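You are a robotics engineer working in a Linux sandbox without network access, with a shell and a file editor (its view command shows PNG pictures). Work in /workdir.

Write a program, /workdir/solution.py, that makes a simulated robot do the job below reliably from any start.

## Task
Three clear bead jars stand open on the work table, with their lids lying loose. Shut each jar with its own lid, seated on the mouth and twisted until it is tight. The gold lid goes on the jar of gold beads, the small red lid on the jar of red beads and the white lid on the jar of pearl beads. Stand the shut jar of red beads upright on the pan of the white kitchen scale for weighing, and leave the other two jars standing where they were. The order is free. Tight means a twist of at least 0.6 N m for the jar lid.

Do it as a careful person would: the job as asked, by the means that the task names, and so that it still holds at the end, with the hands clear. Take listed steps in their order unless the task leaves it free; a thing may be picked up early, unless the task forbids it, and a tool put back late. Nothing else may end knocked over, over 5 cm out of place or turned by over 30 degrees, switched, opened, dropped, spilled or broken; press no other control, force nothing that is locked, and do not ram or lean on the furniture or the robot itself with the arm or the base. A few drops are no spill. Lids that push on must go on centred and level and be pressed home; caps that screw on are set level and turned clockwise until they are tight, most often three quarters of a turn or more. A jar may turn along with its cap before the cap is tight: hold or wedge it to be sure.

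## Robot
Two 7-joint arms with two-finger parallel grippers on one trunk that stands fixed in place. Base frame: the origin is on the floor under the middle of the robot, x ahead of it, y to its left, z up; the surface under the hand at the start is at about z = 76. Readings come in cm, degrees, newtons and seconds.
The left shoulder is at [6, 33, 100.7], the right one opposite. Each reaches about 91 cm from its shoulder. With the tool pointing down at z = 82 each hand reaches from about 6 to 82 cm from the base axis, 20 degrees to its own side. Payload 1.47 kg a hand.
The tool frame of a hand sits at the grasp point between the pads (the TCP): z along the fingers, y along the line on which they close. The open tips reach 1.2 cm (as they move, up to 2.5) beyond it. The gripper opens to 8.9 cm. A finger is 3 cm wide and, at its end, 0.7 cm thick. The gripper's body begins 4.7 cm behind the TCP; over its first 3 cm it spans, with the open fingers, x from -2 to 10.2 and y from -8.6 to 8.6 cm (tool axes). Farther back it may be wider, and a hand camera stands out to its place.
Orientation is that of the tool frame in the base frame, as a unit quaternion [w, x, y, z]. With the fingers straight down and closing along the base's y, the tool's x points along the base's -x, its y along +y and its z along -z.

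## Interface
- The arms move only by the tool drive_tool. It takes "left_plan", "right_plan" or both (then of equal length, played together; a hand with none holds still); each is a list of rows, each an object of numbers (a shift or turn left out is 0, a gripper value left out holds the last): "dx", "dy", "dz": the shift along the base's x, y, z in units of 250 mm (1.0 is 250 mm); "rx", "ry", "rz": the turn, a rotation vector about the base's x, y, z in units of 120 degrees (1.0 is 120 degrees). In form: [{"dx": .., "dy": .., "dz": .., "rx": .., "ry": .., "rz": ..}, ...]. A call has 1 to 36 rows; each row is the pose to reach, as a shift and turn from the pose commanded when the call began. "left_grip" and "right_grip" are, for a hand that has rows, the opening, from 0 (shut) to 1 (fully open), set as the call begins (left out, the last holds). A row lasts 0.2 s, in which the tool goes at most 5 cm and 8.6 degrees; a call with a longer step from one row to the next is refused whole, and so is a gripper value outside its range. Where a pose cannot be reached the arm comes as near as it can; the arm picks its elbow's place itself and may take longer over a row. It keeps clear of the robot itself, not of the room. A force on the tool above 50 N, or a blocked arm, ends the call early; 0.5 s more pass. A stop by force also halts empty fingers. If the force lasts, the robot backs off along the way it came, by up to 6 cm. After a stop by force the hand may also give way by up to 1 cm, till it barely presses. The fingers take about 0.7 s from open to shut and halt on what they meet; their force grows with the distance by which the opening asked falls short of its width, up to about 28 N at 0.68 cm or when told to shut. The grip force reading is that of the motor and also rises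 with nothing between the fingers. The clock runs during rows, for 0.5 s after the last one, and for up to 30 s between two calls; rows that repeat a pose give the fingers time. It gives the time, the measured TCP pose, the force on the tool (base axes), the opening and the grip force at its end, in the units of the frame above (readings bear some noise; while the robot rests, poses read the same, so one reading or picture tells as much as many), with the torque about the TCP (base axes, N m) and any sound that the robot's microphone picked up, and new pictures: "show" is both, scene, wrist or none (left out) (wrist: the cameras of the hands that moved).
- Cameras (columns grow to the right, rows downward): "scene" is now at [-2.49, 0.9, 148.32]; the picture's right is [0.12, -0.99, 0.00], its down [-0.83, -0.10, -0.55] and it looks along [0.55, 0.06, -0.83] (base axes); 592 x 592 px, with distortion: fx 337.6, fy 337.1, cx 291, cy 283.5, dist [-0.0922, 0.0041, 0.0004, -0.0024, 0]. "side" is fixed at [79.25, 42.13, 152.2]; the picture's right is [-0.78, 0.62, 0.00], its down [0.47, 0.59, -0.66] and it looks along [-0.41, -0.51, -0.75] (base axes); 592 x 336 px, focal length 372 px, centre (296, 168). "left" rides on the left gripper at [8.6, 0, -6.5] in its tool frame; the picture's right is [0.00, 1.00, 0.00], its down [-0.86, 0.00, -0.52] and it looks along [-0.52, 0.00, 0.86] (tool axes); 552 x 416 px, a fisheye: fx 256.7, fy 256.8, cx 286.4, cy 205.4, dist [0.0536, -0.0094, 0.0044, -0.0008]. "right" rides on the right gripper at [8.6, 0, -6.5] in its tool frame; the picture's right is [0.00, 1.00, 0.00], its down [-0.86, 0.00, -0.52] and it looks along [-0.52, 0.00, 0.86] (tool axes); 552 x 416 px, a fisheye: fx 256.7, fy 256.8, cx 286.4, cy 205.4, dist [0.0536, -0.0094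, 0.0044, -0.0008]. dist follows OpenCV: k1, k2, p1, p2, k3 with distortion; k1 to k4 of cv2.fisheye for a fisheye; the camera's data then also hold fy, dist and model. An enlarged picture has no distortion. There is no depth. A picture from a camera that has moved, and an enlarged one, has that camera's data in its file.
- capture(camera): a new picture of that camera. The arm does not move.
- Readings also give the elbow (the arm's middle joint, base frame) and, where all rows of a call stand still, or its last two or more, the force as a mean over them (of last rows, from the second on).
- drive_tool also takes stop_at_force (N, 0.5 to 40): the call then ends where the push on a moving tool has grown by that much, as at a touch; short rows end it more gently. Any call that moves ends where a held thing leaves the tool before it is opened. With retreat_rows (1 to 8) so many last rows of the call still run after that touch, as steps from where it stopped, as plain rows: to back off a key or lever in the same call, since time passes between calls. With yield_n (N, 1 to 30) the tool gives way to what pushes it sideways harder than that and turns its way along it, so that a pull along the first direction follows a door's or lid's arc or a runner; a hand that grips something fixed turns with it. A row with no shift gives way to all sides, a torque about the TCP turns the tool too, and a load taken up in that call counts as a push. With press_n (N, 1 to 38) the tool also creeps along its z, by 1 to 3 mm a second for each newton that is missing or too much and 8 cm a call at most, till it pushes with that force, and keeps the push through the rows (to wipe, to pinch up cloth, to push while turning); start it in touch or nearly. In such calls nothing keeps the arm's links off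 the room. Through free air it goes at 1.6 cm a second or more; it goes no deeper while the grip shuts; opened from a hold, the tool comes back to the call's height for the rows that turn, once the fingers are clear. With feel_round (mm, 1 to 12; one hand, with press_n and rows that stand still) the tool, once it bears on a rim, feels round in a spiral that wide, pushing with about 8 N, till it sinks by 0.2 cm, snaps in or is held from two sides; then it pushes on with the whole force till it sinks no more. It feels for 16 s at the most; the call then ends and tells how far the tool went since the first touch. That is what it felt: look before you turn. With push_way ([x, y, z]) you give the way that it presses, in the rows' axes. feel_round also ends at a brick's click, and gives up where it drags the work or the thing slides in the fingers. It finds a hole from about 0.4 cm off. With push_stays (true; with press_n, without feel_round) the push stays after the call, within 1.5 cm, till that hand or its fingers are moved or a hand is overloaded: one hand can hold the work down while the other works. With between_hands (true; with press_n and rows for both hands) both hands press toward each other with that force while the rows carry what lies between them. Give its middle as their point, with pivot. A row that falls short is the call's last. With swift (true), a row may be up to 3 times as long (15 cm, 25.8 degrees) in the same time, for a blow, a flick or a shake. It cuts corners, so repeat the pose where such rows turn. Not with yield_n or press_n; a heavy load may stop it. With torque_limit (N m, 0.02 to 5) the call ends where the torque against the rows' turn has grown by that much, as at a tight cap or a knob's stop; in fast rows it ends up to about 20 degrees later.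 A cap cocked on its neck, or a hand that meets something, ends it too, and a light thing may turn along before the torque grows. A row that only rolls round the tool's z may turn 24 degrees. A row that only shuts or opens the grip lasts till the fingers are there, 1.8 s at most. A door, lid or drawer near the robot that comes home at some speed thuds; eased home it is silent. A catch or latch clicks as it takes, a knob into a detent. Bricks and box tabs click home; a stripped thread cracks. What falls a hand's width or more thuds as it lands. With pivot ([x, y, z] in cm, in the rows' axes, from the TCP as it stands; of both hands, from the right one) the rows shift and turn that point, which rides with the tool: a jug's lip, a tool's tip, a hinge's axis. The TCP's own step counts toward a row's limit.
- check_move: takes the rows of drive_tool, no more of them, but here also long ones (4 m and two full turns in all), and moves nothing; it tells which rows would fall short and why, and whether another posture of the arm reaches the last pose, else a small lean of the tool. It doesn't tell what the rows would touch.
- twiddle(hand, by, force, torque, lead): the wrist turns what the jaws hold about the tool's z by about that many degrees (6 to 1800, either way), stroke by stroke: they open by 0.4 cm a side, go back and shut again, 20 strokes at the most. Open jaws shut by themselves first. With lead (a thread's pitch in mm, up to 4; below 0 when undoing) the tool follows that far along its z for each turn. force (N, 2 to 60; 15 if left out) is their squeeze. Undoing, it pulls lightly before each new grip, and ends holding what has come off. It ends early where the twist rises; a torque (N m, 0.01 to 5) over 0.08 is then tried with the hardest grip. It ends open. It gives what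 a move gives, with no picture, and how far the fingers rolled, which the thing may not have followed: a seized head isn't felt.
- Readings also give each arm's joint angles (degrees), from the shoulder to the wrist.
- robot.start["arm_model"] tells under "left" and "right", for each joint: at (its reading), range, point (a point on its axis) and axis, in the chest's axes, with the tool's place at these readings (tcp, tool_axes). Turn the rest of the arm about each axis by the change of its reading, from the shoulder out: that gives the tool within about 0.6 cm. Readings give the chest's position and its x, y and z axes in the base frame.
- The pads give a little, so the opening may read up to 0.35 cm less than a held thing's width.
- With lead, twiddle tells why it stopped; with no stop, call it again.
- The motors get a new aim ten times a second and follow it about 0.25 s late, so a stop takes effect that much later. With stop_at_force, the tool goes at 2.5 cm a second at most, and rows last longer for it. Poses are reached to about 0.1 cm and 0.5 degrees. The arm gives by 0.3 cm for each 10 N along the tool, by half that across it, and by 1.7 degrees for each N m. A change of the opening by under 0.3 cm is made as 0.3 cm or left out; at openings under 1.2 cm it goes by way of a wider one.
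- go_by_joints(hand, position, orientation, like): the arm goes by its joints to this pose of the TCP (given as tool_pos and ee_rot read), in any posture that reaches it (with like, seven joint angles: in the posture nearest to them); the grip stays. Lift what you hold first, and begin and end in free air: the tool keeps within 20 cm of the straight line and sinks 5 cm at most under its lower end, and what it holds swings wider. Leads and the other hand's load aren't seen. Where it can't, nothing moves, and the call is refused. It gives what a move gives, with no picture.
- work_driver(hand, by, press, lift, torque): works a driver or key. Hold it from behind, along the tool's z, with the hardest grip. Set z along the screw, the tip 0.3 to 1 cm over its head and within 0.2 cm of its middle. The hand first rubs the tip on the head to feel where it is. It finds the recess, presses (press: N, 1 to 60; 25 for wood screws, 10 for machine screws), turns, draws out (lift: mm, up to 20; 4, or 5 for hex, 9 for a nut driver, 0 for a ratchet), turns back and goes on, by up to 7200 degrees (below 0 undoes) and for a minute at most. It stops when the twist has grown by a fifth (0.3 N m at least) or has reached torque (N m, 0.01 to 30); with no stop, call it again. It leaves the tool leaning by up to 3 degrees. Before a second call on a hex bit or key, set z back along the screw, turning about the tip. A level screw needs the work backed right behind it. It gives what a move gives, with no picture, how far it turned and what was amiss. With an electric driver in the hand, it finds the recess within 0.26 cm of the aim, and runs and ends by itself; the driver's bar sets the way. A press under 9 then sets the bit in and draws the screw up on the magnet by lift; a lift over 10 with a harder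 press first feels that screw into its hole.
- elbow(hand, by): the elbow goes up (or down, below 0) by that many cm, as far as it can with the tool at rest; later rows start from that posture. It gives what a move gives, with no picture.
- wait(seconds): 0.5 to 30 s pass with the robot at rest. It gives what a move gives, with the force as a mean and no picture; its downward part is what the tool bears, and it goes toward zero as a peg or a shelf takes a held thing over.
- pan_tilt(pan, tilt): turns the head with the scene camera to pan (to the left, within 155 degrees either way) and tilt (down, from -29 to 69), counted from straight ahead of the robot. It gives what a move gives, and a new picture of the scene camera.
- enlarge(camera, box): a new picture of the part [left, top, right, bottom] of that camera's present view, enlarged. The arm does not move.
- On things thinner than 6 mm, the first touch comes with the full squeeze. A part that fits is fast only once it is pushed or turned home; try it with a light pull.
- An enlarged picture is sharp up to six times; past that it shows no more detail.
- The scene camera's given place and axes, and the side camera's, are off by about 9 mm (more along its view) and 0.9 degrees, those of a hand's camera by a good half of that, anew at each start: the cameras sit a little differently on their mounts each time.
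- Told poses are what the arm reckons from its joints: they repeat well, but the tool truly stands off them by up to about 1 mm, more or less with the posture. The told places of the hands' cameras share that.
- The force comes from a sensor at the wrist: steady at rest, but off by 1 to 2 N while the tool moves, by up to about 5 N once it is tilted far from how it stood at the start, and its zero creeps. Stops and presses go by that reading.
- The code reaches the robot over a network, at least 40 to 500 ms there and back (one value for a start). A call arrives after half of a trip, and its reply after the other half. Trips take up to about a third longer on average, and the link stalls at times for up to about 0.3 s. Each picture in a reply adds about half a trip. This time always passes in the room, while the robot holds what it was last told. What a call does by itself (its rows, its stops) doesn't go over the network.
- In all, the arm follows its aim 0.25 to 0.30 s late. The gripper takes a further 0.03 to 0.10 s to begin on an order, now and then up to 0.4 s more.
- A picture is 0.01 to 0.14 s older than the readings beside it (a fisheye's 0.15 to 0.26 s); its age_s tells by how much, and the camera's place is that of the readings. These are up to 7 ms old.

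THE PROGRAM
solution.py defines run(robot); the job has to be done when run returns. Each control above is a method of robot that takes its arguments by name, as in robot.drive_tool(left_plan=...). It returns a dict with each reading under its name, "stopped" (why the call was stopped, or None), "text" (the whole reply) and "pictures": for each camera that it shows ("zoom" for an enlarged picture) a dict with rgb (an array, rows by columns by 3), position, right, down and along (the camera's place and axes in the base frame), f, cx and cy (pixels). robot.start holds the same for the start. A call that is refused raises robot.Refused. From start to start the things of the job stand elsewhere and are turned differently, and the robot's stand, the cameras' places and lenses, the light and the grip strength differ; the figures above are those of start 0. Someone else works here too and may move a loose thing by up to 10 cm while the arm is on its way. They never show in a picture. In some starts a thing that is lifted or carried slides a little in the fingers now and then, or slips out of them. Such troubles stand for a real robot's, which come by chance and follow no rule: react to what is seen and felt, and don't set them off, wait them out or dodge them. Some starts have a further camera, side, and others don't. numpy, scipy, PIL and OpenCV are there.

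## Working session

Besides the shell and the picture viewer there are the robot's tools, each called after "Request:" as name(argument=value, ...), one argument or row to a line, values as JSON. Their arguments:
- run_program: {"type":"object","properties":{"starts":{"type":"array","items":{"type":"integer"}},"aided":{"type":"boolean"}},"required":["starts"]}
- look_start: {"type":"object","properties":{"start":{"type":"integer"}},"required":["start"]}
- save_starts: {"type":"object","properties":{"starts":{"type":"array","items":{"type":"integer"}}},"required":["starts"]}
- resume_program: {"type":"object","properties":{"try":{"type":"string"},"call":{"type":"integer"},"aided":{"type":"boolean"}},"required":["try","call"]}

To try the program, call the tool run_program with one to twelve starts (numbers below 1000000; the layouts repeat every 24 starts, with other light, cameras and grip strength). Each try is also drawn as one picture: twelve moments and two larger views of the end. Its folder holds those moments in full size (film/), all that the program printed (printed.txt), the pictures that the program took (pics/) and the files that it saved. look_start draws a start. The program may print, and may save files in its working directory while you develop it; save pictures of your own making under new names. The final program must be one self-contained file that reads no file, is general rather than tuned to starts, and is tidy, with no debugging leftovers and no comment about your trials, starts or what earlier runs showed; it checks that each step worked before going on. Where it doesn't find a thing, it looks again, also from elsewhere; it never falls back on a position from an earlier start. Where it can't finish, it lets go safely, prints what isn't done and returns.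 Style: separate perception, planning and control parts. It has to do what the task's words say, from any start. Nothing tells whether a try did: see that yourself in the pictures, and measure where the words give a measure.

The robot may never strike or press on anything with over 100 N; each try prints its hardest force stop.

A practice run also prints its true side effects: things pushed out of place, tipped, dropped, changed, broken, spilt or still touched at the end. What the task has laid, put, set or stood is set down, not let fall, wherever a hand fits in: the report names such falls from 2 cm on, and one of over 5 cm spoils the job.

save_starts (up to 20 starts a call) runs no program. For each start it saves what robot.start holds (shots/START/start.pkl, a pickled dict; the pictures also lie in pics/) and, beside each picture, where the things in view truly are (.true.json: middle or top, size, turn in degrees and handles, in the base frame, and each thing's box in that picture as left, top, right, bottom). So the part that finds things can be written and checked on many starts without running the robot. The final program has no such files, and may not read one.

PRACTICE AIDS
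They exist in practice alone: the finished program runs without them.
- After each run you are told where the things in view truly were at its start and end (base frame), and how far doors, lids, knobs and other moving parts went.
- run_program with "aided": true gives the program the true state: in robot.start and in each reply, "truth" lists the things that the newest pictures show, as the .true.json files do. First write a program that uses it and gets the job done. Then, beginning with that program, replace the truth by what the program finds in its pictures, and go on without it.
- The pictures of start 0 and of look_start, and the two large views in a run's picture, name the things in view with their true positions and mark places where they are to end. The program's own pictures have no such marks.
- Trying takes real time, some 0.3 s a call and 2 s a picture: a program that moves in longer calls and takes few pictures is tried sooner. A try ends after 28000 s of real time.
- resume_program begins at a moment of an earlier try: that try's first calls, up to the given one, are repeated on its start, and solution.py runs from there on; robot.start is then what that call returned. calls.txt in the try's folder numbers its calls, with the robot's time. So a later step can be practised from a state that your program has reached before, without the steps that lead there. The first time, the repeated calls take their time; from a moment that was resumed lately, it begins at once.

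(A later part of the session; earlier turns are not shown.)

Request:
run_program(
  starts=[1],
  aided=true,
)

```text
start 1: the program ran to its end; ended at 609 s after 302 calls; force stops 1, the hardest at 50 N; side effects: none; picture: runs/014_start1/film.png
truly, at the start (base frame, cm): gold bead jar middle [55.6, 2.3, 80.4], turned 39.0 degrees; red bead jar middle [67.5, -16.9, 80.4], turned -120.0 degrees; pearl bead jar middle [52.5, -6.3, 80.4], turned 180.0 degrees; kitchen scale pan top [50.8, -32.0, 77.8], turned -90.0 degrees; kitchen scale tare button middle [42.3, -36.2, 77.9], slid to -0.0 (shut 0.0, open 0.2); kitchen scale middle [49.0, -32.0, 76.9], turned -90.0 degrees; jar lid middle [46.0, 9.0, 76.6], turned -90.0 degrees; jar lid middle [57.0, 21.0, 76.6], turned -90.0 degrees; jar lid middle [67.0, -26.0, 76.6], turned -90.0 degrees
truly, at the end (base frame, cm): gold bead jar middle [55.5, 2.3, 80.4], turned 38.0 degrees; red bead jar middle [50.9, -31.7, 82.2], turned -125.0 degrees; pearl bead jar middle [52.4, -6.3, 80.4], turned 180.0 degrees; kitchen scale pan top [50.8, -32.0, 77.8], turned -90.0 degrees; jar lid middle [50.9, -31.7, 86.3], turned 39.0 degrees; kitchen scale tare button middle [42.3, -36.2, 77.9], slid to -0.0 (shut 0.0, open 0.2); kitchen scale middle [49.0, -32.0, 76.9], turned -90.0 degrees; beading thread middle [66.1, -47.5, 76.0]; teal floss reel middle [69.0, 40.5, 78.6], turned -90.0 degrees; threaded needle middle [66.5, -35.0, 76.0], turned -82.0 degrees; pencil middle [67.5, -58.0, 76.4], turned -84.0 degrees
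truly, parts that move: kitchen scale tare button slides from 0 (shut) to 2 (open) mm: -0 at the start, -0 to -0 on the way, -0 at the end; upper front lock turns from 0 (shut) to 80 (open) degrees: -0 at the start, -0 to -0 on the way, -0 at the end; lower front lock turns from 0 (shut) to 80 (open) degrees: -0 at the start, -0 to -0 on the way, -0 at the end; front leg section slides from 0 (shut) to 150 (open) mm: -0 at the start, -0 to -0 on the way, -0 at the end; front leg foot section slides from 0 (shut) to 150 (open) mm: -0 at the start, -0 to -0 on the way, -0 at the end; front tripod leg turns from -1 (shut) to 16 (open) degrees: -0 at the start, -0 to -0 on the way, -0 at the end; front leg brace turns from -2 (shut) to 60 (open) degrees: 0 at the start, 0 to 0 on the way, 0 at the end; tilt lock knob turns from 0 (shut) to 120 (open) degrees: 0 at the start, 0 to 0 on the way, 0 at the end
The white lid is on: turned 306 degrees, to 1.06 N m.
Looking again, as the white jar has been moved.
The gold lid is on: turned 262 degrees, to 0.87 N m.
Looking again, as the white jar has been moved.
The red lid is on: turned 273 degrees, to 1.03 N m.
Looking again, as the right hand didn't get through: stopped in row 4 (right hand): the held thing left the tool; the commanded pose is now the measured one.
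All three jars are shut, and the red one is on the scale.
```

View /workdir/runs/014_start1/film.png

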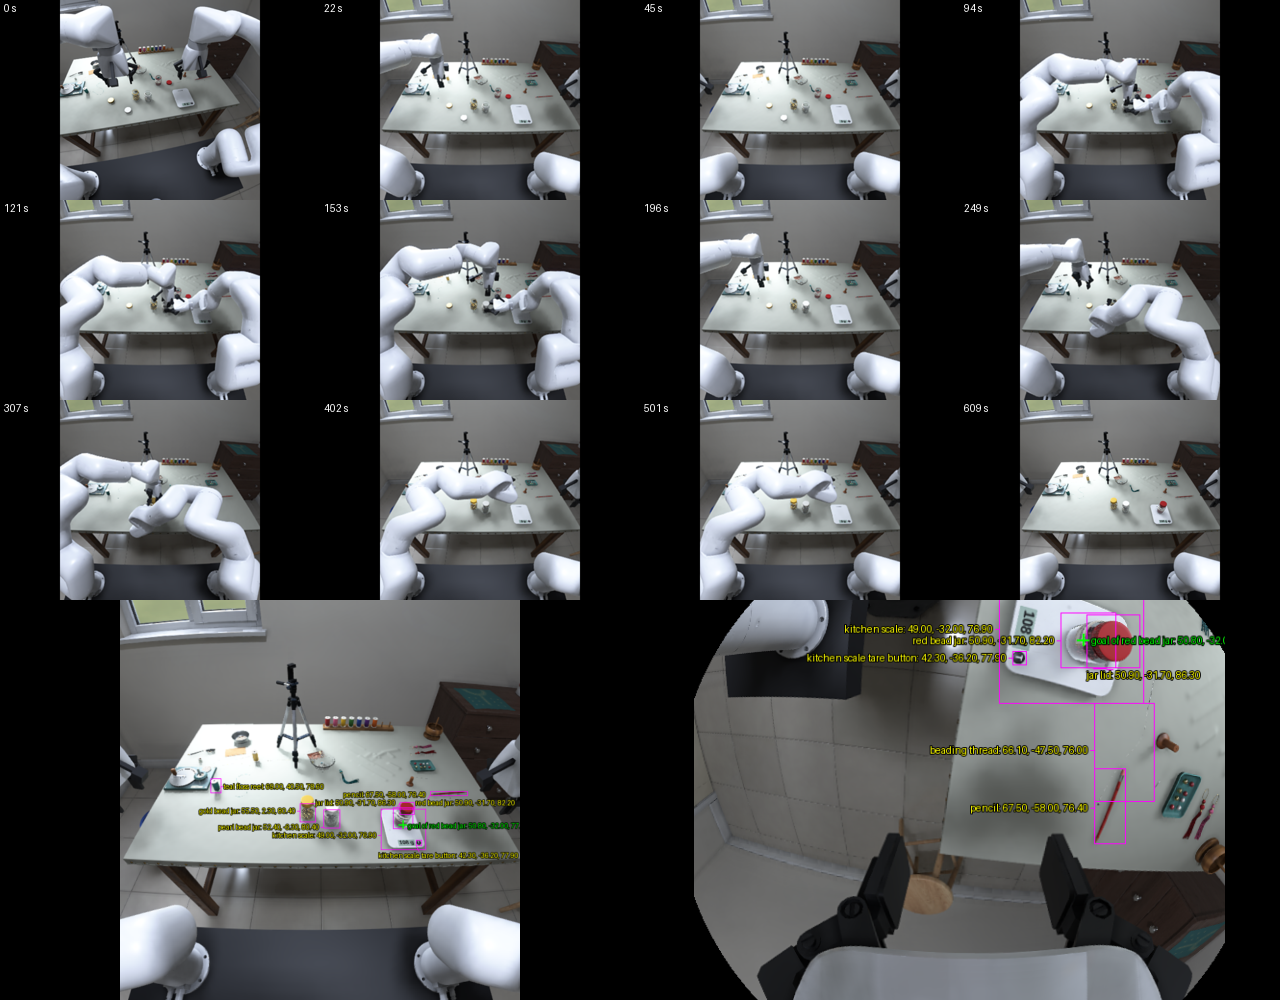

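```bash
cd /workdir/runs/014_start1 && grep -n "" trace.txt | sed -n '28,100p' | cut -c1-260
```

```text
28:  # find_mounts {"scene": [0.06786, 0.92782, 1.64117, -0.00309, 0.01006, -0.00551], "left": [-0.17968, -0.13689, 0.29545, -0.00611, 0.00652, -0.00456], "right": [-0.21987, 0.19313, -1.64842, 0.00068, -0.00575, -0.00285]} [10.1s]
29:  # find_scale (array([ 48.99, -31.94]), np.float64(1.2999999999999998)) [0.5s]
30:  # find_things jr[ 67.52 -16.91  76.  ] lr[ 66.93 -25.96  76.  ] jg[55.64  2.31 76.  ] lg[57.03 21.06 76.  ] jw[52.56 -6.28 76.  ] lw[46.05  9.02 76.  ] [5.2s]
31:  # next_step CAP white left hold [52.56 -7.28 80.8  90.   13.  ] stroke [120.  60.] grip [46.05  9.02 78.58 90.   90.  ] cost 1.7 lift 11.0 [1.3s]
32:28 t62.0 go_by r 0 {} [52.58 -7.21 97.98 90.28 13.15] F [-0.3, 0.1, -1.3] T [0.2, 0.0, -0.03] w 7.28 0.0 q [   4   14    0  122   83   78 -135] | o [37.97, 47.04, 105.95] [0.1, 0.2, 0.0]  
33:29 t64.0 drive r 7 {'right_grip': 0.82} [52.57 -7.25 89.44 90.23 13.09] F [-0.4, 0.1, -1.4] T [0.22, -0.01, -0.03] w 7.28 0.1 q [   3   24    1  122   86   76 -145] | o [37.97, 47.03, 105.95] [-0.1, 0.1, 0.0]  
34:30 capture right [('gold', 55.6, 2.3, 80.4, 39.0, 0), ('red', 67.5, -16.9, 80.4, -120.0, 0), ('pearl', 52.5, -6.3, 80.4, 180.0, 0), ('jar', 46.0, 9.0, 76.6, -90.0, 0), ('jar', 67.0, -26.0, 76.6, -90.0, 0)]
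35:  # find_near ('jar', 'white') [52.42 -6.41 76.  ] believed [52.56 -6.28 76.  ] [0.0s]
36:31 enlarge scene 
37:32 enlarge scene 
38:  # find_things jg[55.66  2.32 76.  ] lg[57.03 21.05 76.  ] lw[46.    9.03 76.  ] [1.2s]
39:33 t69.8 drive r 18 {'stop_at_force': 7} [52.42 -7.37 80.82 90.23 13.09] F [-0.3, 0.3, -1.3] T [0.2, -0.01, -0.03] w 7.28 0.0 q [   3   37    2  118   87   76 -154] | o [37.97, 47.03, 105.95] [0.0, 0.1, 0.1]  
40:34 t71.5 drive r 1 {'right_grip': 0.0} [52.42 -7.37 80.84 90.23 13.09] F [-0.4, 0.3, -1.4] T [0.21, 0.0, -0.04] w 5.36 28.3 q [   3   37    2  118   87   76 -154] | o [37.97, 47.03, 105.95] [0.0, 0.1, 0.0]  
41:35 capture right [('gold', 55.6, 2.3, 80.4, 39.0, 0), ('red', 67.5, -16.9, 80.4, -120.0, 0), ('pearl', 52.4, -6.3, 80.4, -180.0, 0), ('jar', 46.0, 9.0, 76.6, -90.0, 0), ('jar', 67.0, -26.0, 76.6, -90.0, 0), ('kitchen', 49.0, -32.0, 76.9, -90.0, 0)]
42:  # fit_outline collar [52.37 -6.41 83.45] 0.6 from [52.42 -6.41 83.45] [0.0s]
43:36 t77.2 go_by l 0 {} [46.05  8.99 97.99 89.68 89.84] F [0.2, 0.1, 0.1] T [-0.01, 0.03, 0.0] w 7.28 0.0 q [ 20  -1  11 116   0  65 121] | o [52.42, -7.37, 80.84] [-0.4, 0.0, -1.5]  
44:37 t79.2 drive l 7 {'left_grip': 0.72} [46.04  8.99 90.08 90.16 89.84] F [0.0, 0.2, 0.1] T [-0.02, 0.01, 0.0] w 6.4 0.0 q [ 20   4  11 124  -1  52 122] | o [52.42, -7.37, 80.84] [-0.4, 0.1, -1.4]  
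45:38 capture left [('gold', 55.6, 2.3, 80.4, 39.0, 0), ('red', 67.5, -16.9, 80.4, -120.0, 0), ('pearl', 52.4, -6.3, 80.4, -180.0, 0), ('jar', 46.0, 9.0, 76.6, -90.0, 0), ('jar', 57.0, 21.0, 76.6, -90.0, 0), ('jar', 67.0, -26.0, 76.6, -90.0, 0)]
46:  # find_near ('lid', 'white') [46.06  9.04 76.  ] believed [46.05  9.02 76.  ] [0.0s]
47:39 enlarge scene 
48:40 enlarge scene 
49:  # find_things jr[ 67.52 -16.92  76.  ] lr[ 66.9  -25.96  76.  ] lg[57.02 21.05 76.  ] lw[45.97  9.02 76.  ] [1.2s]
50:41 t86.2 drive l 24 {'stop_at_force': 7} [46.05  9.06 78.55 90.16 89.84] F [0.1, 0.2, -0.1] T [-0.03, 0.03, 0.01] w 6.4 0.0 q [ 21  17  10 129  -5  34 125] | o [52.42, -7.37, 80.84] [-0.5, -0.3, -1.2]  
51:42 t87.9 drive l 1 {'left_grip': 0.0} [46.05  9.07 78.53 90.16 89.84] F [-0.1, 0.1, 0.2] T [-0.01, -0.01, 0.0] w 4.52 27.9 q [ 21  17  10 129  -5  34 125] | o [52.42, -7.37, 80.84] [-0.2, 0.0, -1.4]  
52:43 t90.9 drive l 12 {} [46.04  9.03 89.6  90.16 89.92] F [0.0, 0.2, 0.0] T [-0.03, 0.0, -0.01] w 4.52 27.9 q [ 20   4  11 124  -1  52 122] | o [52.42, -7.37, 80.84] [-0.3, -0.1, -1.5]  
53:44 t93.9 drive l 12 {} [52.43 -6.46 89.64 90.16 89.92] F [0.1, 0.1, 0.5] T [-0.01, 0.01, 0.0] w 4.52 27.7 q [ 31  31  12  87  -7  63 135] | o [52.42, -7.37, 80.84] [-0.5, 0.3, -1.4]  
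54:45 t95.4 drive l 4 {'stop_at_force': 6} [52.37 -6.39 87.81 90.16 89.76] F [0.0, 0.2, 0.0] T [-0.02, -0.01, 0.01] w 4.52 28.2 q [ 31  32  12  89  -7  60 135] | o [52.42, -7.37, 80.84] [-0.2, 0.1, -1.3]  
55:46 capture right [('gold', 55.6, 2.3, 80.4, 39.0, 0), ('red', 67.5, -16.9, 80.4, -120.0, 0), ('pearl', 52.4, -6.3, 80.4, -180.0, 0), ('jar', 52.3, -6.5, 86.3, -90.0, 0), ('jar', 67.0, -26.0, 76.6, -90.0, 0)]
56:  # fit_outline lid in the air [52.24 -6.49 86.53] 0.29 from [52.37 -6.39 86.53] [0.0s]
57:47 t96.4 drive l 1 {} [52.5  -6.29 87.69 90.16 89.84] F [-0.1, 0.3, 0.1] T [-0.04, -0.01, 0.0] w 4.52 27.7 q [ 31  32  12  89  -7  60 135] | o [52.42, -7.37, 80.84] [-0.1, 0.1, -1.4]  
58:48 t98.2 drive l 7 {'stop_at_force': 3} [52.52 -6.35 86.96 90.16 89.84] F [0.0, 0.2, 0.5] T [0.01, 0.01, 0.0] w 4.52 27.3 q [ 31  33  12  89  -8  59 135] | o [52.42, -7.37, 80.84] [0.0, 0.1, -1.5] stopped in row 6 (left hand): the force on the tool changed 
59:49 t99.1 drive l 1 {} [52.54 -6.26 86.99 90.16 90.24] F [-0.2, -0.5, 2.5] T [-0.01, 0.01, 0.01] w 4.52 27.5 q [ 31  32  12  89  -7  59 135] | o [52.43, -7.37, 80.84] [0.0, 0.4, -1.4]  
60:50 t101.1 drive l 7 {'torque_limit': 0.25} [52.51 -6.29 86.84 60.1  90.1 ] F [-0.2, 0.6, 0.0] T [-0.03, -0.01, -0.01] w 4.52 27.2 q [ 27  33  17  89 -10  59 107] | o [52.43, -7.38, 80.84] [0.1, -0.2, -1.5]  
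61:51 t102.1 drive l 1 {'left_grip': 0.63} [52.5  -6.3  86.85 59.59 90.1 ] F [0.0, 0.2, 0.1] T [-0.03, 0.01, -0.01] w 5.6 0.1 q [ 27  33  17  89 -10  59 106] | o [52.42, -7.37, 80.84] [0.0, -0.1, -1.4]  
62:52 t104.3 drive l 8 {} [ 52.48  -6.31  87.01 119.9   90.21] F [-0.1, 0.3, 0.1] T [-0.04, -0.02, 0.0] w 5.6 0.2 q [ 36  32   5  90  -3  59 162] | o [52.42, -7.37, 80.84] [-0.5, -0.2, -1.0]  
63:53 t105.8 drive l 1 {'left_grip': 0.0} [ 52.49  -6.33  87.01 119.9   90.21] F [-0.4, 0.4, 2.7] T [-0.02, 0.02, -0.01] w 4.52 28.0 q [ 36  32   5  89  -3  59 162] | o [52.44, -7.38, 80.84] [0.6, -0.1, -1.4]  
64:54 t109.0 drive l 13 {'torque_limit': 0.25} [52.45 -6.34 86.96 59.74 90.34] F [-2.9, 1.2, 4.9] T [0.24, 0.07, 0.05] w 4.52 27.8 q [ 27  33  17  89 -10  60 106] | o [52.46, -7.4, 80.84] [2.0, -0.3, -1.5]  
65:55 t110.6 drive l 1 {'left_grip': 0.63} [52.41 -6.32 86.95 59.75 90.3 ] F [-0.1, 0.0, 0.2] T [0.01, -0.01, 0.0] w 5.64 0.1 q [ 27  33  17  89 -10  60 106] | o [52.4, -7.35, 80.84] [-0.4, 0.3, -1.5]  
66:56 t112.8 drive l 8 {} [ 52.46  -6.33  86.94 119.74  90.31] F [-0.2, 0.3, 0.1] T [-0.04, -0.02, 0.0] w 5.64 0.0 q [ 36  32   5  90  -3  58 162] | o [52.42, -7.38, 80.84] [-0.2, 0.0, -1.5]  
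67:57 t114.3 drive l 1 {'left_grip': 0.0} [ 52.46  -6.32  86.95 119.9   90.21] F [-0.5, 0.5, 0.3] T [-0.01, 0.02, 0.0] w 4.52 27.6 q [ 36  32   5  90  -3  58 162] | o [52.44, -7.39, 80.84] [0.6, -0.2, -1.3]  
68:58 t117.5 drive l 13 {'torque_limit': 0.25} [52.46 -6.33 86.89 59.84 90.08] F [-1.1, 0.3, 2.6] T [0.01, 0.02, 0.03] w 4.52 27.2 q [ 28  33  15  89  -9  60 106] | o [52.45, -7.39, 80.84] [1.4, -0.3, -1.5]  
69:59 t118.5 drive l 1 {'left_grip': 0.63} [52.45 -6.32 86.77 59.84 90.08] F [-0.1, 0.1, 0.1] T [-0.02, -0.01, 0.01] w 5.64 0.0 q [ 28  33  15  89  -9  59 106] | o [52.4, -7.35, 80.84] [-0.3, 0.3, -1.4]  
70:60 t120.7 drive l 8 {} [ 52.51  -6.33  86.82 119.74  90.06] F [-0.1, 0.0, 0.2] T [0.0, -0.01, -0.01] w 5.64 0.1 q [ 36  32   5  89  -3  59 162] | o [52.42, -7.37, 80.84] [-0.3, -0.2, -1.4]  
71:61 t122.2 drive l 1 {'left_grip': 0.0} [ 52.46  -6.31  86.9  119.74  90.06] F [-0.5, 0.3, 0.4] T [-0.02, -0.01, 0.0] w 4.52 27.8 q [ 36  32   5  89  -3  59 162] | o [52.44, -7.38, 80.84] [0.6, 0.1, -1.5]  
72:62 t125.5 drive l 13 {'torque_limit': 0.25} [52.45 -6.33 86.81 59.75 90.1 ] F [-0.8, -0.1, 2.5] T [0.06, 0.0, 0.04] w 4.52 27.7 q [ 28  33  15  89  -9  59 106] | o [52.44, -7.39, 80.84] [1.0, -0.2, -1.5]  
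73:63 t126.5 drive l 1 {'left_grip': 0.63} [52.55 -6.32 86.7  59.75 90.14] F [0.0, 0.1, 0.1] T [0.0, 0.0, 0.0] w 5.6 0.1 q [ 28  33  15  89  -9  59 106] | o [52.4, -7.35, 80.84] [-0.4, 0.1, -1.6]  
74:64 t128.8 drive l 8 {} [ 52.46  -6.31  86.81 119.74  90.21] F [0.0, 0.1, 0.1] T [0.0, 0.0, 0.0] w 5.6 0.1 q [ 36  32   6  90  -3  58 162] | o [52.42, -7.37, 80.84] [-0.1, 0.0, -1.5]  
75:65 t130.4 drive l 1 {'left_grip': 0.0} [ 52.46  -6.32  86.82 119.9   90.21] F [0.0, 0.1, 0.2] T [-0.01, 0.0, 0.0] w 4.52 27.8 q [ 36  32   6  90  -3  58 162] | o [52.42, -7.38, 80.84] [-0.2, -0.2, -1.6]  
76:66 t133.6 drive l 13 {'torque_limit': 0.25} [52.45 -6.33 86.74 60.   90.14] F [-1.1, 0.2, 2.7] T [0.02, 0.02, 0.04] w 4.52 27.8 q [ 28  33  15  89 -10  59 106] | o [52.46, -7.39, 80.83] [1.6, -0.3, -1.6]  
77:67 t134.6 drive l 1 {'left_grip': 0.63} [52.48 -6.33 86.64 60.   90.14] F [0.0, 0.1, 0.0] T [0.0, 0.0, 0.01] w 5.64 0.0 q [ 28  33  15  89 -10  59 106] | o [52.4, -7.35, 80.84] [-0.3, 0.3, -1.7]  
78:68 t136.8 drive l 8 {} [ 52.56  -6.29  86.81 120.    90.1 ] F [0.2, 0.2, 0.0] T [-0.01, 0.03, -0.01] w 5.64 0.1 q [ 36  32   6  89  -4  58 162] | o [52.42, -7.37, 80.84] [-0.3, 0.1, -1.7]  
79:69 t138.3 drive l 1 {'left_grip': 0.0} [ 52.48  -6.31  86.82 119.9   90.1 ] F [0.0, 0.0, 0.2] T [-0.02, 0.02, 0.0] w 4.56 27.7 q [ 36  32   6  90  -4  58 162] | o [52.43, -7.37, 80.84] [0.0, 0.3, -1.7]  
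80:70 t139.8 drive l 13 {'torque_limit': 0.25} [ 52.47  -6.33  86.8  106.01  90.14] F [-0.2, 0.1, 0.8] T [0.01, 0.01, -0.2] w 4.56 28.3 q [ 34  32   8  89  -5  59 149] | o [52.41, -7.38, 80.83] [-0.4, -0.2, -1.5] stopped in row 4 (left hand): the torque grew b
81:71 t141.1 drive l 1 {'left_grip': 0.63} [ 52.47  -6.33  86.8  106.51  90.14] F [0.1, 0.1, 0.1] T [-0.01, 0.01, 0.0] w 5.64 0.0 q [ 34  32   8  89  -5  59 150] | o [52.44, -7.38, 80.83] [0.0, 0.0, -1.6]  
82:72 t142.1 drive l 2 {} [ 52.47  -6.49  86.74 120.51  89.74] F [-0.2, 0.0, 0.1] T [0.02, -0.01, 0.0] w 5.64 0.0 q [ 36  33   5  89  -4  59 163] | o [52.43, -7.38, 80.83] [-0.3, -0.4, -1.0]  
83:73 t143.6 drive l 1 {'left_grip': 0.0} [ 52.53  -6.35  86.74 120.51  89.74] F [-0.1, 0.1, 0.2] T [-0.01, 0.03, 0.01] w 4.52 28.2 q [ 36  33   5  89  -3  59 163] | o [52.44, -7.39, 80.83] [0.1, 0.0, -1.4]  
84:74 t145.0 drive l 4 {} [ 52.54  -6.33  86.74 115.01  89.65] F [-0.4, -0.3, 0.2] T [-0.02, 0.01, 0.35] w 4.52 27.5 q [ 35  33   6  89  -4  59 158] | o [52.45, -7.37, 80.84] [0.1, 0.6, -1.4]  
85:75 t146.4 drive l 4 {} [ 52.53  -6.35  86.73 109.38  89.68] F [0.1, -0.1, 0.0] T [-0.01, 0.01, 0.44] w 4.52 27.8 q [ 35  33   7  89  -5  59 152] | o [52.44, -7.38, 80.83] [-0.3, 0.5, -1.4]  
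86:76 t147.8 drive l 4 {} [ 52.53  -6.35  86.73 103.33  89.66] F [-0.5, -0.4, 0.1] T [-0.02, 0.01, 0.46] w 4.52 28.1 q [ 34  33   8  89  -5  59 147] | o [52.45, -7.38, 80.84] [0.0, 0.6, -1.4]  
87:77 t149.0 drive l 3 {} [52.55 -6.35 86.73 98.76 89.83] F [-0.4, -0.6, 0.0] T [-0.05, 0.01, 1.06] w 4.52 28.0 q [ 33  33   9  89  -6  59 142] | o [52.46, -7.39, 80.83] [0.0, 1.0, -0.5]  
88:78 t150.0 drive l 1 {'left_grip': 0.63} [52.55 -6.35 86.73 96.65 89.83] F [0.1, 0.0, 0.1] T [0.0, 0.01, -0.01] w 5.6 0.2 q [ 33  33   9  89  -6  59 140] | o [52.41, -7.35, 80.83] [-0.5, 0.6, -1.3]  
89:79 t151.0 drive l 2 {} [52.58 -6.33 86.74 90.49 89.76] F [0.0, 0.1, 0.1] T [-0.01, -0.01, 0.0] w 5.6 0.0 q [ 32  33  10  89  -6  59 135] | o [52.42, -7.38, 80.83] [-0.6, 0.4, -1.5]  
90:80 t152.8 drive l 6 {} [52.5  -6.33 97.94 90.49 89.84] F [-0.1, 0.1, -0.2] T [0.0, -0.02, 0.0] w 5.6 0.1 q [ 33  28  10  78  -5  75 134] | o [52.43, -7.38, 80.83] [-0.6, 0.1, -1.3]  
91:81 t158.6 go_by l 0 {} [ 37.97  47.   105.96 -99.82  90.  ] F [0.2, 0.0, 0.2] T [0.01, 0.03, 0.0] w 5.6 0.1 q [ -22  -25   -2  126   -1   79 -123] | o [52.43, -7.38, 80.83] [-0.4, -0.1, -1.5]  
92:82 t159.8 drive r 1 {'right_grip': 0.82} [52.43 -7.39 80.83 89.7  13.15] F [-0.2, 0.1, -1.5] T [0.22, -0.01, -0.02] w 7.28 0.1 q [   2   37    2  118   88   75 -154] | o [37.99, 46.99, 105.96] [0.3, 0.1, 0.2]  
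93:83 t162.2 drive r 9 {} [52.4  -7.44 98.01 89.81 13.26] F [-0.2, 0.1, -1.5] T [0.23, 0.0, -0.01] w 7.28 0.0 q [   2   13    2  123   83   77 -135] | o [37.99, 46.99, 105.96] [0.2, 0.1, 0.1]  
94:84 t164.8 go_by r 0 {} [ 37.96 -46.98 106.03  99.82  89.84] F [-0.1, 0.1, -0.4] T [-0.02, -0.01, 0.01] w 7.28 0.1 q [ -21  -25   -2  126   -1   79 -123] | o [37.99, 46.99, 105.96] [0.2, 0.1, 0.0]  
95:  # next_step CAP gold left hold [ 54.87   2.95  80.8  -40.    13.  ] stroke [-10. -70.] grip [ 57.03  21.06  78.58 -40.    90.  ] cost 1.9 lift 11.0 [0.9s]
96:85 t171.4 go_by r 0 {} [ 54.88   2.95  97.99 -40.04  13.13] F [0.1, -2.3, 0.6] T [0.14, 0.07, 0.24] w 7.28 0.1 q [ 59  35   0  90 -74  90 126] | o [37.99, 47.0, 105.96] [0.1, 0.2, 0.1]  
97:86 t173.4 drive r 7 {'right_grip': 0.82} [ 54.86   2.98  89.46 -40.31  13.11] F [0.3, -2.3, 0.4] T [0.11, 0.06, 0.22] w 7.28 0.2 q [ 59  44   0  90 -74  88 134] | o [37.99, 46.99, 105.97] [0.2, 0.1, 0.1]  
98:87 capture right [('gold', 55.6, 2.3, 80.4, 39.0, 0), ('red', 67.5, -16.9, 80.4, -120.0, 0), ('pearl', 52.4, -6.3, 80.4, 180.0, 0), ('jar', 52.4, -6.3, 84.5, -30.0, 0), ('jar', 57.0, 21.0, 76.6, -90.0, 0)]
99:  # find_near ('jar', 'gold') [55.45  2.32 76.  ] believed [55.64  2.31 76.  ] [0.0s]
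100:88 enlarge scene 
```

```bash
cd /workdir/runs/014_start1 && grep -n "" trace.txt | sed -n '100,400p' | grep -v "go_by\|enlarge\|wait\|_grip': 0.63\|drive . 8 {} " | sed 's/ q \[[^]]*\]//; s/| o \[[^]]*\] \[[^]]*\]//; s/stopped in row/STOP/' | grep -v "torque_limit.*[0-9] *$" | cut -c1-230 | awk '/capture/{gsub(/\(.(gold|pearl|kitchen)[^)]*\),? ?/,"")} {print}' | sed -n '1,200p' | grep -v "drive . 1 {'.*_grip': 0.0}" | head -150 | cut -c1-200; ls pics | grep png | tr '\n' ' '
```

```text
102:  # find_things jw[92.19  3.5  76.  ] [2.1s]
103:90 t177.3 drive r 5 {} [ 54.87   2.94  97.99 -40.22  13.2 ] F [0.1, -2.2, 0.3] T [0.11, 0.05, 0.23] w 7.28 0.1   
109:96 capture left [('red', 67.5, -16.9, 80.4, -120.0, 0), ('jar', 57.0, 21.0, 76.6, -90.0, 0), ('jar', 52.4, -6.3, 84.5, -30.0, 0), ('kitchen', 49.0, -32
112:99 capture left [('red', 67.5, -16.9, 80.4, -120.0, 0), ('jar', 52.4, -6.3, 84.5, -30.0, 0), ('jar', 57.0, 21.0, 76.6, -90.0, 0)]
115:102 capture left [('red', 67.5, -16.9, 80.4, -120.0, 0), ('jar', 57.0, 21.0, 76.6, -90.0, 0), ('jar', 52.4, -6.3, 84.5, -30.0, 0), ('kitchen', 49.0, -3
119:106 capture right [('red', 67.5, -16.9, 80.4, -120.0, 0), ('jar', 52.4, -6.3, 84.5, -30.0, 0), ('jar', 67.0, 
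122:109 capture right [('red', 67.5, -16.9, 80.4, -120.0, 0), ('jar', 52.4, -6.3, 84.5, -30.0, 0), ('jar', 67.0, -26.0, 76.6, -90.0, 0)]
125:112 capture right [('red', 67.5, -16.9, 80.4, -120.0, 0), ('jar', 52.4, -6.3, 84.5, -30.0, 0), ('jar', 67.0, -26.0, 76.6, -90.0, 0), ('kitchen', 49.0, 
127:  # find_scale (array([ 48.96, -31.88]), np.float64(2.0999999999999996)) [0.6s]
128:  # find_things jr[ 67.49 -16.93  76.  ] lr[ 66.91 -25.97  76.  ] jg[55.63  2.31 76.  ] lg[57.03 21.06 76.  ] jw[52.45 -6.27 76.  ] [9.0s]
129:  # next_step CAP gold left hold [ 54.69   2.65  80.8  -20.    13.  ] stroke [ 10. -50.] grip [ 57.03  21.06  78.58 -20.    90.  ] cost 1.9 lift 11.0 [0.8s]
131:115 t237.2 drive r 7 {'right_grip': 0.82} [ 54.68   2.61  89.5  -20.01  13.12] F [-0.2, -2.1, 0.1] T [0.07, 0.01, 0.29] w 7.28 0.1   
132:116 capture right [('red', 67.5, -16.9, 80.4, -120.0, 0), ('jar', 52.4, -6.3, 84.5, -30.0, 0), ('jar', 57.0, 21.0, 76.6, -90.0, 0)]
133:  # find_near ('jar', 'gold') [55.43  2.29 76.  ] believed [55.63  2.31 76.  ] [0.0s]
136:  # find_things jw[92.2   3.51 76.  ] [1.9s]
137:119 t243.6 drive r 18 {'stop_at_force': 7} [ 54.47   2.62  80.79 -19.92  13.1 ] F [-0.1, -2.2, 0.2] T [0.06, 0.01, 0.3] w 7.28 0.0   
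139:121 capture right [('red', 67.5, -16.9, 80.4, -120.0, 0), ('jar', 52.4, -6.3, 84.5, -30.0, 0), ('jar', 57.0, 21.0, 76.6, -90.0, 0)]
140:  # fit_outline collar [55.45  2.18 83.45] 0.5 from [55.43  2.29 83.45] [0.0s]
142:123 t250.5 drive l 7 {'left_grip': 0.72} [ 57.01  21.03  90.05 -20.04  90.13] F [0.1, 0.3, 0.2] T [-0.04, 0.02, 0.0] w 6.4 0.1   
143:124 capture left [('red', 67.5, -16.9, 80.4, -120.0, 0), ('jar', 52.4, -6.3, 84.5, -30.0, 0), ('jar', 57.0, 21.0, 76.6, -90.0, 0)]
144:  # find_near ('lid', 'gold') [57.04 20.96 76.  ] believed [57.03 21.06 76.  ] [0.0s]
147:  # find_things lg[57.02 21.05 76.  ] jw[92.19  3.5  76.  ] [2.1s]
148:127 t258.3 drive l 24 {'stop_at_force': 7} [ 56.99  20.93  78.54 -20.04  90.13] F [0.2, 0.2, 0.1] T [-0.02, 0.03, 0.01] w 6.4 0.1   
150:129 t262.8 drive l 12 {} [ 57.03  20.98  89.59 -20.04  90.13] F [0.2, 0.3, -0.1] T [-0.04, 0.02, 0.0] w 4.52 27.7   
151:130 t266.2 drive l 14 {} [ 55.49   2.22  89.57 -20.04  90.13] F [0.1, 0.3, 0.1] T [-0.04, 0.01, 0.0] w 4.52 27.0   
152:131 t267.8 drive l 4 {'stop_at_force': 6} [ 55.48   2.18  87.77 -20.04  90.13] F [0.1, 0.3, 0.1] T [-0.03, 0.01, 0.01] w 4.52 26.8   
153:132 capture right [('red', 67.5, -16.9, 80.4, -120.0, 0), ('jar', 55.4, 2.1, 85.9, -95.0, 0), ('jar', 52.4, -6.3, 84.5, -30.0, 0)]
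154:  # fit_outline lid in the air [55.17  2.1  86.49] 0.42 from [55.48  2.18 86.49] [0.0s]
155:133 t268.8 drive l 1 {} [ 55.74   2.3   87.7  -20.04  90.13] F [0.1, 0.2, 0.0] T [-0.02, 0.02, 0.0] w 4.52 26.7   
156:134 t270.2 drive l 7 {'stop_at_force': 3} [ 55.73   2.3   87.32 -20.04  90.13] F [0.1, 0.2, 0.3] T [-0.01, 0.02, 0.01] w 4.52 26.9  STOP 4 (left hand): the force on the tool changed by as much as 
157:135 t273.2 drive l 2 {'press_n': 6, 'feel_round': 3} [ 55.54   2.37  86.74 -20.04  89.89] F [1.9, -0.6, -2.3] T [-0.05, 0.04, -0.02] w 4.52 27.1  STOP 2 (right hand): the force on the tool passed 
158:136 t274.0 drive l 1 {} [ 55.56   2.34  86.69 -20.15  89.87] F [1.4, -0.6, -1.5] T [-0.05, 0.05, -0.02] w 4.52 26.9   
175:153 t307.3 drive l 13 {'torque_limit': 0.25} [ 55.51   2.32  86.68 -29.8   89.91] F [0.2, 0.5, 0.5] T [-0.1, 0.06, -0.34] w 4.52 27.7  STOP 10 (left hand): the torque grew by the amount asked; the
177:155 t310.3 drive l 5 {} [55.59  2.33 86.6  10.78 90.23] F [0.2, 0.4, -0.1] T [-0.04, 0.02, 0.0] w 5.64 0.0   
179:157 t313.2 drive l 4 {} [55.56  2.28 86.61  5.62 90.23] F [-0.2, -2.7, 1.3] T [-0.21, 0.07, 0.58] w 4.52 28.0   
180:158 t314.4 drive l 3 {} [55.56  2.28 86.61  2.06 90.35] F [-0.6, -3.2, 1.3] T [-0.2, 0.05, 0.73] w 4.52 27.6   
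181:159 t315.4 drive l 2 {} [55.53  2.26 86.6   0.23 90.12] F [-0.4, -3.1, 1.3] T [-0.19, 0.16, 0.79] w 4.52 27.6   
182:160 t316.4 drive l 2 {} [55.54  2.25 86.6  -1.49 90.22] F [-0.3, -2.9, 1.4] T [-0.1, 0.07, 0.87] w 4.52 27.5   
184:162 t318.6 drive l 3 {} [ 55.56   2.34  86.54 -19.34  90.15] F [0.2, 0.2, 0.0] T [-0.04, 0.04, 0.0] w 5.64 0.0   
185:163 t320.4 drive l 6 {} [ 55.51   2.35  97.98 -19.34  90.15] F [0.3, 0.2, -0.3] T [-0.03, 0.03, 0.01] w 5.64 0.1   
187:165 t324.9 drive r 1 {'right_grip': 0.82} [ 54.4    2.67  80.82 -20.53  12.85] F [-0.1, -2.0, 0.1] T [0.07, 0.01, 0.27] w 7.32 0.0   
188:166 t327.3 drive r 9 {} [ 54.34   2.68  98.03 -20.61  13.02] F [-0.2, -1.7, 0.1] T [0.05, 0.01, 0.23] w 7.32 0.1   
190:  # next_step CAP red right hold [ 66.49 -16.93  80.8    0.    13.  ] stroke [ 30. -30.] grip [ 66.91 -25.97  78.58 -50.    90.  ] cost 2.0 lift 11.0 [0.4s]
192:169 t341.1 drive l 7 {'left_grip': 0.82} [ 66.5  -16.9   89.49  -0.23  13.07] F [-0.3, -0.3, -0.3] T [0.03, -0.02, 0.04] w 7.32 0.1   
193:170 capture left [('red', 67.5, -16.9, 80.4, -120.0, 0), ('jar', 67.0, -26.0, 76.6, -90.0, 0), ('jar', 52.4, -6.3, 84.5, -30.0, 0)]
194:  # find_near ('jar', 'red') [ 67.57 -16.88  76.  ] believed [ 67.49 -16.93  76.  ] [0.0s]
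197:  # find_things jw[92.2  3.5 76. ] [2.0s]
198:173 t345.0 drive l 5 {} [ 66.51 -16.87  97.96  -0.23  13.23] F [-0.3, -0.1, -0.4] T [0.02, -0.05, 0.02] w 7.32 0.0   
204:179 capture left [('red', 67.5, -16.9, 80.4, -120.0, 0), ('jar', 55.5, 2.3, 84.5, 5.0, 0), ('jar', 52.4, -6.3, 84.5, -30.0, 0), ('kitchen', 49.0, -32.0
207:182 capture left [('red', 67.5, -16.9, 80.4, -120.0, 0), ('jar', 55.5, 2.3, 84.5, 5.0, 0), ('jar', 52.4, -6.3, 84.5, -30.0, 0)]
210:185 capture left [('red', 67.5, -16.9, 80.4, -120.0, 0), ('jar', 55.5, 2.3, 84.5, 5.0, 0), ('jar', 52.4, -6.3, 84.5, -30.0, 0), ('kitchen', 49.0, -32.0
214:189 capture right [('red', 67.5, -16.9, 80.4, -120.0, 0), ('jar', 52.4, -6.3, 84.5, -30.0, 0), ('jar', 55.5, 2.3, 84.5, 5.0, 0), ('kitchen', 49.0, -32.
217:192 capture right [('red', 67.5, -16.9, 80.4, -120.0, 0), ('jar', 52.4, -6.3, 84.5, -30.0, 0), ('jar', 55.5, 2.3, 84.5, 5.0, 0)]
220:195 capture right [('red', 67.5, -16.9, 80.4, -120.0, 0), ('jar', 52.4, -6.3, 84.5, -30.0, 0), ('jar', 67.0, -26.0, 76.6, -90.0, 0), ('kitchen', 49.0, 
222:  # find_scale (array([ 48.95, -31.88]), np.float64(2.0999999999999996)) [0.5s]
223:  # find_things jr[ 67.49 -16.91  76.  ] lr[ 66.91 -25.95  76.  ] jg[55.47  2.34 76.  ] jw[52.44 -6.27 76.  ] [8.0s]
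224:  # next_step CAP red right hold [ 66.49 -16.91  80.8    0.    13.  ] stroke [ 30. -30.] grip [ 66.91 -25.95  78.58 -50.    90.  ] cost 8.0 lift 11.0 [0.4s]
226:198 t404.3 drive l 7 {'left_grip': 0.82} [ 66.43 -16.87  89.48   0.09  13.24] F [-0.5, -0.1, -0.6] T [0.02, -0.07, 0.03] w 7.32 0.1   
227:199 capture left [('red', 67.5, -16.9, 80.4, -120.0, 0), ('jar', 67.0, -26.0, 76.6, -90.0, 0), ('jar', 52.4, -6.3, 84.5, -30.0, 0)]
228:  # find_near ('jar', 'red') [ 67.49 -16.8   76.  ] believed [ 67.49 -16.91  76.  ] [0.0s]
231:  # find_things jw[92.17  3.51 76.  ] [2.0s]
232:202 t410.7 drive l 18 {'stop_at_force': 7} [ 66.51 -16.82  80.86   0.09  13.07] F [-0.3, -0.1, -0.2] T [0.02, -0.01, 0.02] w 7.32 0.0   
234:204 capture left [('red', 67.5, -16.9, 80.4, -120.0, 0), ('jar', 67.0, -26.0, 76.6, -90.0, 0)]
235:  # fit_outline collar [ 67.6  -16.94  83.45] 0.45 from [ 67.49 -16.8   83.45] [0.0s]
237:206 t418.9 drive r 7 {'right_grip': 0.72} [ 66.85 -25.98  90.07 -50.16  89.9 ] F [-0.3, 0.4, -0.1] T [-0.07, -0.02, -0.01] w 6.4 0.0   
238:207 capture right [('red', 67.5, -16.9, 80.4, -120.0, 0), ('jar', 67.0, -26.0, 76.6, -90.0, 0)]
239:  # find_near ('lid', 'red') [ 67.02 -26.    76.  ] believed [ 66.91 -25.95  76.  ] [0.0s]
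242:210 t426.5 drive r 24 {'stop_at_force': 7} [ 66.95 -25.99  78.52 -50.16  89.85] F [-0.1, 0.6, 0.2] T [-0.11, 0.0, -0.01] w 6.4 0.0   
244:212 t431.0 drive r 12 {} [ 66.97 -26.01  89.56 -50.16  89.9 ] F [-0.2, 0.5, -0.1] T [-0.1, -0.01, 0.0] w 4.56 27.7   
245:213 t433.8 drive r 11 {} [ 67.54 -16.93  89.53  -0.    90.23] F [0.0, 0.1, -0.5] T [-0.05, 0.02, 0.0] w 4.52 27.0   
246:214 t435.4 drive r 4 {'stop_at_force': 6} [ 67.59 -16.92  87.81  -0.11  90.23] F [-0.3, 0.5, -0.1] T [-0.1, -0.03, 0.0] w 4.52 26.7   
247:215 capture left [('red', 67.5, -16.9, 80.4, -120.0, 0), ('jar', 67.6, -17.0, 85.9, -45.0, 0)]
248:  # fit_outline lid in the air [ 67.62 -17.12  86.53] 0.37 from [ 67.59 -16.92  86.53] [0.0s]
249:216 t436.4 drive r 1 {} [ 67.56 -16.71  87.67  -0.11  90.23] F [-0.1, 0.3, 0.0] T [-0.08, 0.0, 0.0] w 4.52 27.4   
250:217 t437.7 drive r 7 {'stop_at_force': 3} [ 67.58 -16.71  87.38  -0.11  90.23] F [-0.5, 0.5, 0.4] T [-0.09, -0.02, 0.0] w 4.52 27.0  STOP 4 (right hand): the force on the tool changed by as much a
251:218 t443.4 drive r 2 {'press_n': 6, 'feel_round': 3} [ 67.39 -16.76  86.76   0.11  89.89] F [0.1, -0.4, 1.0] T [-0.06, -0.06, 0.01] w 4.52 27.6  STOP 2 (right hand): it sank and bears again, or is
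252:219 t444.2 drive r 1 {} [ 67.4  -16.79  86.75  -0.34  89.89] F [0.1, -0.3, 2.0] T [-0.22, 0.0, 0.04] w 4.52 27.4   
269:236 t478.6 drive r 13 {'torque_limit': 0.25} [ 67.38 -16.77  86.62 -11.82  89.87] F [0.2, 1.0, 0.5] T [-0.04, -0.02, -0.21] w 4.52 28.0  STOP 10 (right hand): the torque grew by the amount asked; 
271:238 t481.9 drive r 6 {} [ 67.39 -16.76  86.6   30.27  90.11] F [-0.8, 0.2, -0.3] T [-0.06, -0.1, 0.0] w 5.6 0.0   
273:240 t485.0 drive r 4 {} [ 67.43 -16.78  86.66  24.96  90.11] F [-0.7, -0.4, 2.2] T [-0.09, -0.02, 0.37] w 4.52 27.7   
274:241 t486.4 drive r 4 {} [ 67.43 -16.8   86.65  19.23  90.09] F [-0.3, -0.1, 2.4] T [-0.1, -0.01, 0.52] w 4.52 28.3   
275:242 t487.6 drive r 3 {} [ 67.43 -16.81  86.65  14.59  90.1 ] F [-0.2, -0.4, 2.2] T [-0.09, -0.04, 0.59] w 4.52 27.8   
276:243 t488.8 drive r 3 {} [ 67.43 -16.81  86.65  11.48  89.99] F [-0.1, -0.2, 2.4] T [-0.07, -0.01, 0.6] w 4.52 27.9   
277:244 t490.0 drive r 3 {} [ 67.4  -16.81  86.65   8.6   90.11] F [-0.4, -0.9, 2.5] T [-0.07, 0.01, 1.03] w 4.52 27.9   
279:246 t492.0 drive r 2 {} [ 67.42 -16.78  86.63   0.57  90.11] F [-0.3, 0.5, -0.2] T [-0.09, -0.02, 0.0] w 5.64 0.0   
280:247 t493.8 drive r 6 {} [ 67.41 -16.72  98.     0.57  90.11] F [-0.1, 0.3, -0.6] T [-0.07, 0.0, 0.0] w 5.64 0.1   
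282:249 t498.5 drive l 1 {'left_grip': 0.82} [ 66.44 -16.79  80.84  -0.32  13.4 ] F [-0.4, -0.2, -0.3] T [0.01, -0.03, 0.03] w 7.28 0.1   
283:250 t500.9 drive l 9 {} [ 66.45 -16.8   98.08  -0.32  13.49] F [-0.3, 0.0, -0.6] T [0.01, -0.08, 0.01] w 7.28 0.0   
285:  # next_step CARRY ('jar', 'red') right grip [  67.49  -16.8    82.3  -140.     90.  ] goal [ 50.74 -31.81  77.8 ] cost 1.2 lift 3.0 [0.4s]
287:253 t514.9 drive r 6 {'right_grip': 0.82} [  67.47  -16.8    90.95 -140.01   89.89] F [-0.1, 0.4, -0.3] T [-0.08, 0.01, 0.0] w 7.32 0.0   
288:254 capture right [('red', 67.4, -16.8, 80.4, -121.0, 0), ('jar', 67.4, -16.8, 84.5, 43.0, 0), ('jar', 52.4, -6.3, 84.5, -30.0, 0)]
289:  # find_near ('jar', 'red') [ 67.3 -16.9  76. ] believed [ 67.49 -16.8   76.  ] [0.0s]
292:  # find_things jg[55.47  2.3  76.  ] jw[52.41 -6.28 76.  ] [0.9s]
293:257 t520.5 drive r 18 {'stop_at_force': 7} [  67.29  -16.93   82.3  -140.01   89.89] F [-0.2, 0.6, -0.2] T [-0.11, -0.02, 0.01] w 7.32 0.1   
295:259 t524.0 drive r 4 {} [  67.31  -16.92   85.42 -140.01   90.  ] F [-0.7, 0.5, 1.2] T [-0.13, 0.02, -0.01] w 4.48 26.3  STOP 4 (right hand): the held thing left the tool; the commanded pose is no
296:260 t525.2 drive r 1 {'right_grip': 0.82} [  67.31  -16.92   85.41 -140.01   89.85] F [-0.2, 0.4, -0.5] T [-0.08, -0.01, 0.0] w 7.28 0.0   
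297:261 t527.2 drive r 7 {} [  67.27  -16.93   97.95 -140.01   89.89] F [-0.5, 0.4, -0.8] T [-0.08, -0.06, 0.0] w 7.28 0.0   
303:267 capture left [('red', 67.3, -16.8, 80.4, -122.0, 0), ('jar', 55.5, 2.3, 84.5, 5.0, 0), ('jar', 52.4, -6.3, 84.5, -30.0, 0), ('kitchen', 49.0, -32.0
306:270 capture left [('red', 67.3, -16.8, 80.4, -122.0, 0), ('jar', 55.5, 2.3, 84.5, 5.0, 0), ('jar', 52.4, -6.3, 84.5, -30.0, 0), ('jar', 67.3, -16.8, 84
309:273 capture left [('red', 67.3, -16.8, 80.4, -122.0, 0), ('jar', 55.5, 2.3, 84.5, 5.0, 0), ('jar', 52.4, -6.3, 84.5, -30.0, 0), ('kitchen', 49.0, -32.0
313:277 capture right [('red', 67.3, -16.8, 80.4, -122.0, 0), ('jar', 52.4, -6.3, 84.5, -30.0, 0), ('jar', 67.3, -16.8, 84.5, 43.0, 0), ('jar', 55.5, 2.3, 
316:280 capture right [('red', 67.3, -16.8, 80.4, -122.0, 0), ('jar', 52.4, -6.3, 84.5, -30.0, 0), ('jar', 55.5, 2.3, 84.5, 5.0, 0), ('jar', 67.3, -16.8, 8
319:283 capture right [('red', 67.3, -16.8, 80.4, -122.0, 0), ('jar', 67.3, -16.8, 84.5, 43.0, 0), ('jar', 52.4, -6.3, 84.5, -30.0, 0), ('kitchen', 49.0, -
321:  # find_scale (array([ 48.98, -31.86]), np.float64(2.0999999999999996)) [0.5s]
322:  # find_things jr[ 67.26 -16.82  76.  ] jg[55.47  2.33 76.  ] jw[52.45 -6.26 76.  ] [3.3s]
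323:  # next_step CARRY ('jar', 'red') right grip [  67.26  -16.82   82.3  -140.     90.  ] goal [ 50.78 -31.79  77.8 ] cost 1.2 lift 3.0 [0.4s]
325:286 t582.4 drive r 6 {'right_grip': 0.82} [  67.22  -16.8    91.02 -140.01   90.14] F [-0.1, 0.4, 0.1] T [-0.07, 0.0, 0.01] w 7.28 0.0   
326:287 capture right [('red', 67.3, -16.8, 80.4, -122.0, 0), ('jar', 67.3, -16.8, 84.5, 43.0, 0), ('jar', 52.4, -6.3, 84.5, -30.0, 0)]
327:  # find_near ('jar', 'red') [ 67.26 -16.91  76.  ] believed [ 67.26 -16.82  76.  ] [0.0s]
330:  # find_things jg[55.47  2.3  76.  ] jw[52.41 -6.28 76.  ] [0.8s]
331:290 t587.9 drive r 18 {'stop_at_force': 7} [  67.24  -16.89   82.29 -140.01   90.14] F [0.1, 0.3, 0.0] T [-0.07, 0.03, 0.0] w 7.28 0.0   
333:292 t591.0 drive r 4 {} [  67.23  -16.88   85.26 -140.12   89.75] F [0.1, 0.4, -1.0] T [-0.08, 0.04, 0.0] w 5.28 27.6   
334:293 t594.8 drive r 16 {} [  50.75  -31.77   85.3  -140.12   89.75] F [0.0, 0.3, -0.9] T [-0.06, 0.01, 0.0] w 5.2 25.8   
335:294 t595.6 drive r 1 {} [  50.78  -31.75   85.28 -140.12   89.75] F [-0.1, 0.4, -1.1] T [-0.07, 0.01, 0.0] w 5.2 26.1   
336:295 t597.4 drive r 6 {'stop_at_force': 4} [  50.83  -31.8    84.11 -140.12   89.85] F [0.2, 0.3, 0.2] T [-0.09, -0.03, -0.01] w 5.2 26.0  STOP 6 (right hand): the force on the tool changed by as m
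337:296 t598.7 drive r 1 {'right_grip': 0.82} [  50.83  -31.8    84.11 -140.12   89.85] F [-0.1, 0.4, 0.1] T [-0.08, 0.02, 0.0] w 7.28 0.0   
338:297 t600.7 drive r 7 {} [  50.74  -31.79   92.75 -140.12   89.85] F [-0.2, 0.3, 0.0] T [-0.07, 0.0, 0.0] w 7.28 0.0   
339:298 capture right [('red', 50.9, -31.7, 82.2, -125.0, 0), ('jar', 50.9, -31.7, 86.3, 39.0, 0), ('jar', 52.4, 
340:  # find_near ('jar', 'red') [ 50.85 -31.8   77.8 ] believed [ 50.78 -31.79  77.8 ] [0.0s]
343:  # find_things jg[55.47  2.31 76.  ] jw[52.42 -6.28 76.  ] [0.7s]
344:301 t603.1 drive r 3 {} [  50.79  -31.79   98.07 -140.12   89.85] F [0.0, 0.3, -0.1] T [-0.06, 0.01, 0.0] w 7.28 0.1   
000_left.png 000_right.png 000_scene.png 000_side.png 006_scene.png 007_zoom.png 008_zoom.png 011_left.png 015_left.png 019_left.png 024_right.png 028_right.png 032_right.png 038_right.png 039_zoom.png 040_zoom.png 044_right.png 048_left.png 049_zoom.png 050_zoom.png 058_right.png 109_right.png 110_zoom.png 111_zoom.png 115_zoom.png 116_zoom.png 119_left.png 122_left.png 126_left.png 130_right.png 134_right.png 137_right.png 143_right.png 144_zoom.png 145_zoom.png 148_right.png 152_left.png 153_zoom.png 154_zoom.png 161_right.png 204_left.png 205_zoom.png 206_zoom.png 209_zoom.png 210_zoom.png 213_left.png 217_left.png 220_left.png 224_right.png 228_right.png 231_right.png 236_left.png 237_zoom.png 238_zoom.png 241_left.png 244_right.png 245_zoom.png 246_zoom.png 253_left.png 295_right.png 296_zoom.png 297_zoom.png 305_zoom.png 306_zoom.png 309_left.png 312_left.png 315_left.png 319_right.png 322_right.png 326_right.png 330_right.png 331_zoom.png 332_zoom.png 342_right.png 343_zoom.png 344_zoom.png 
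```

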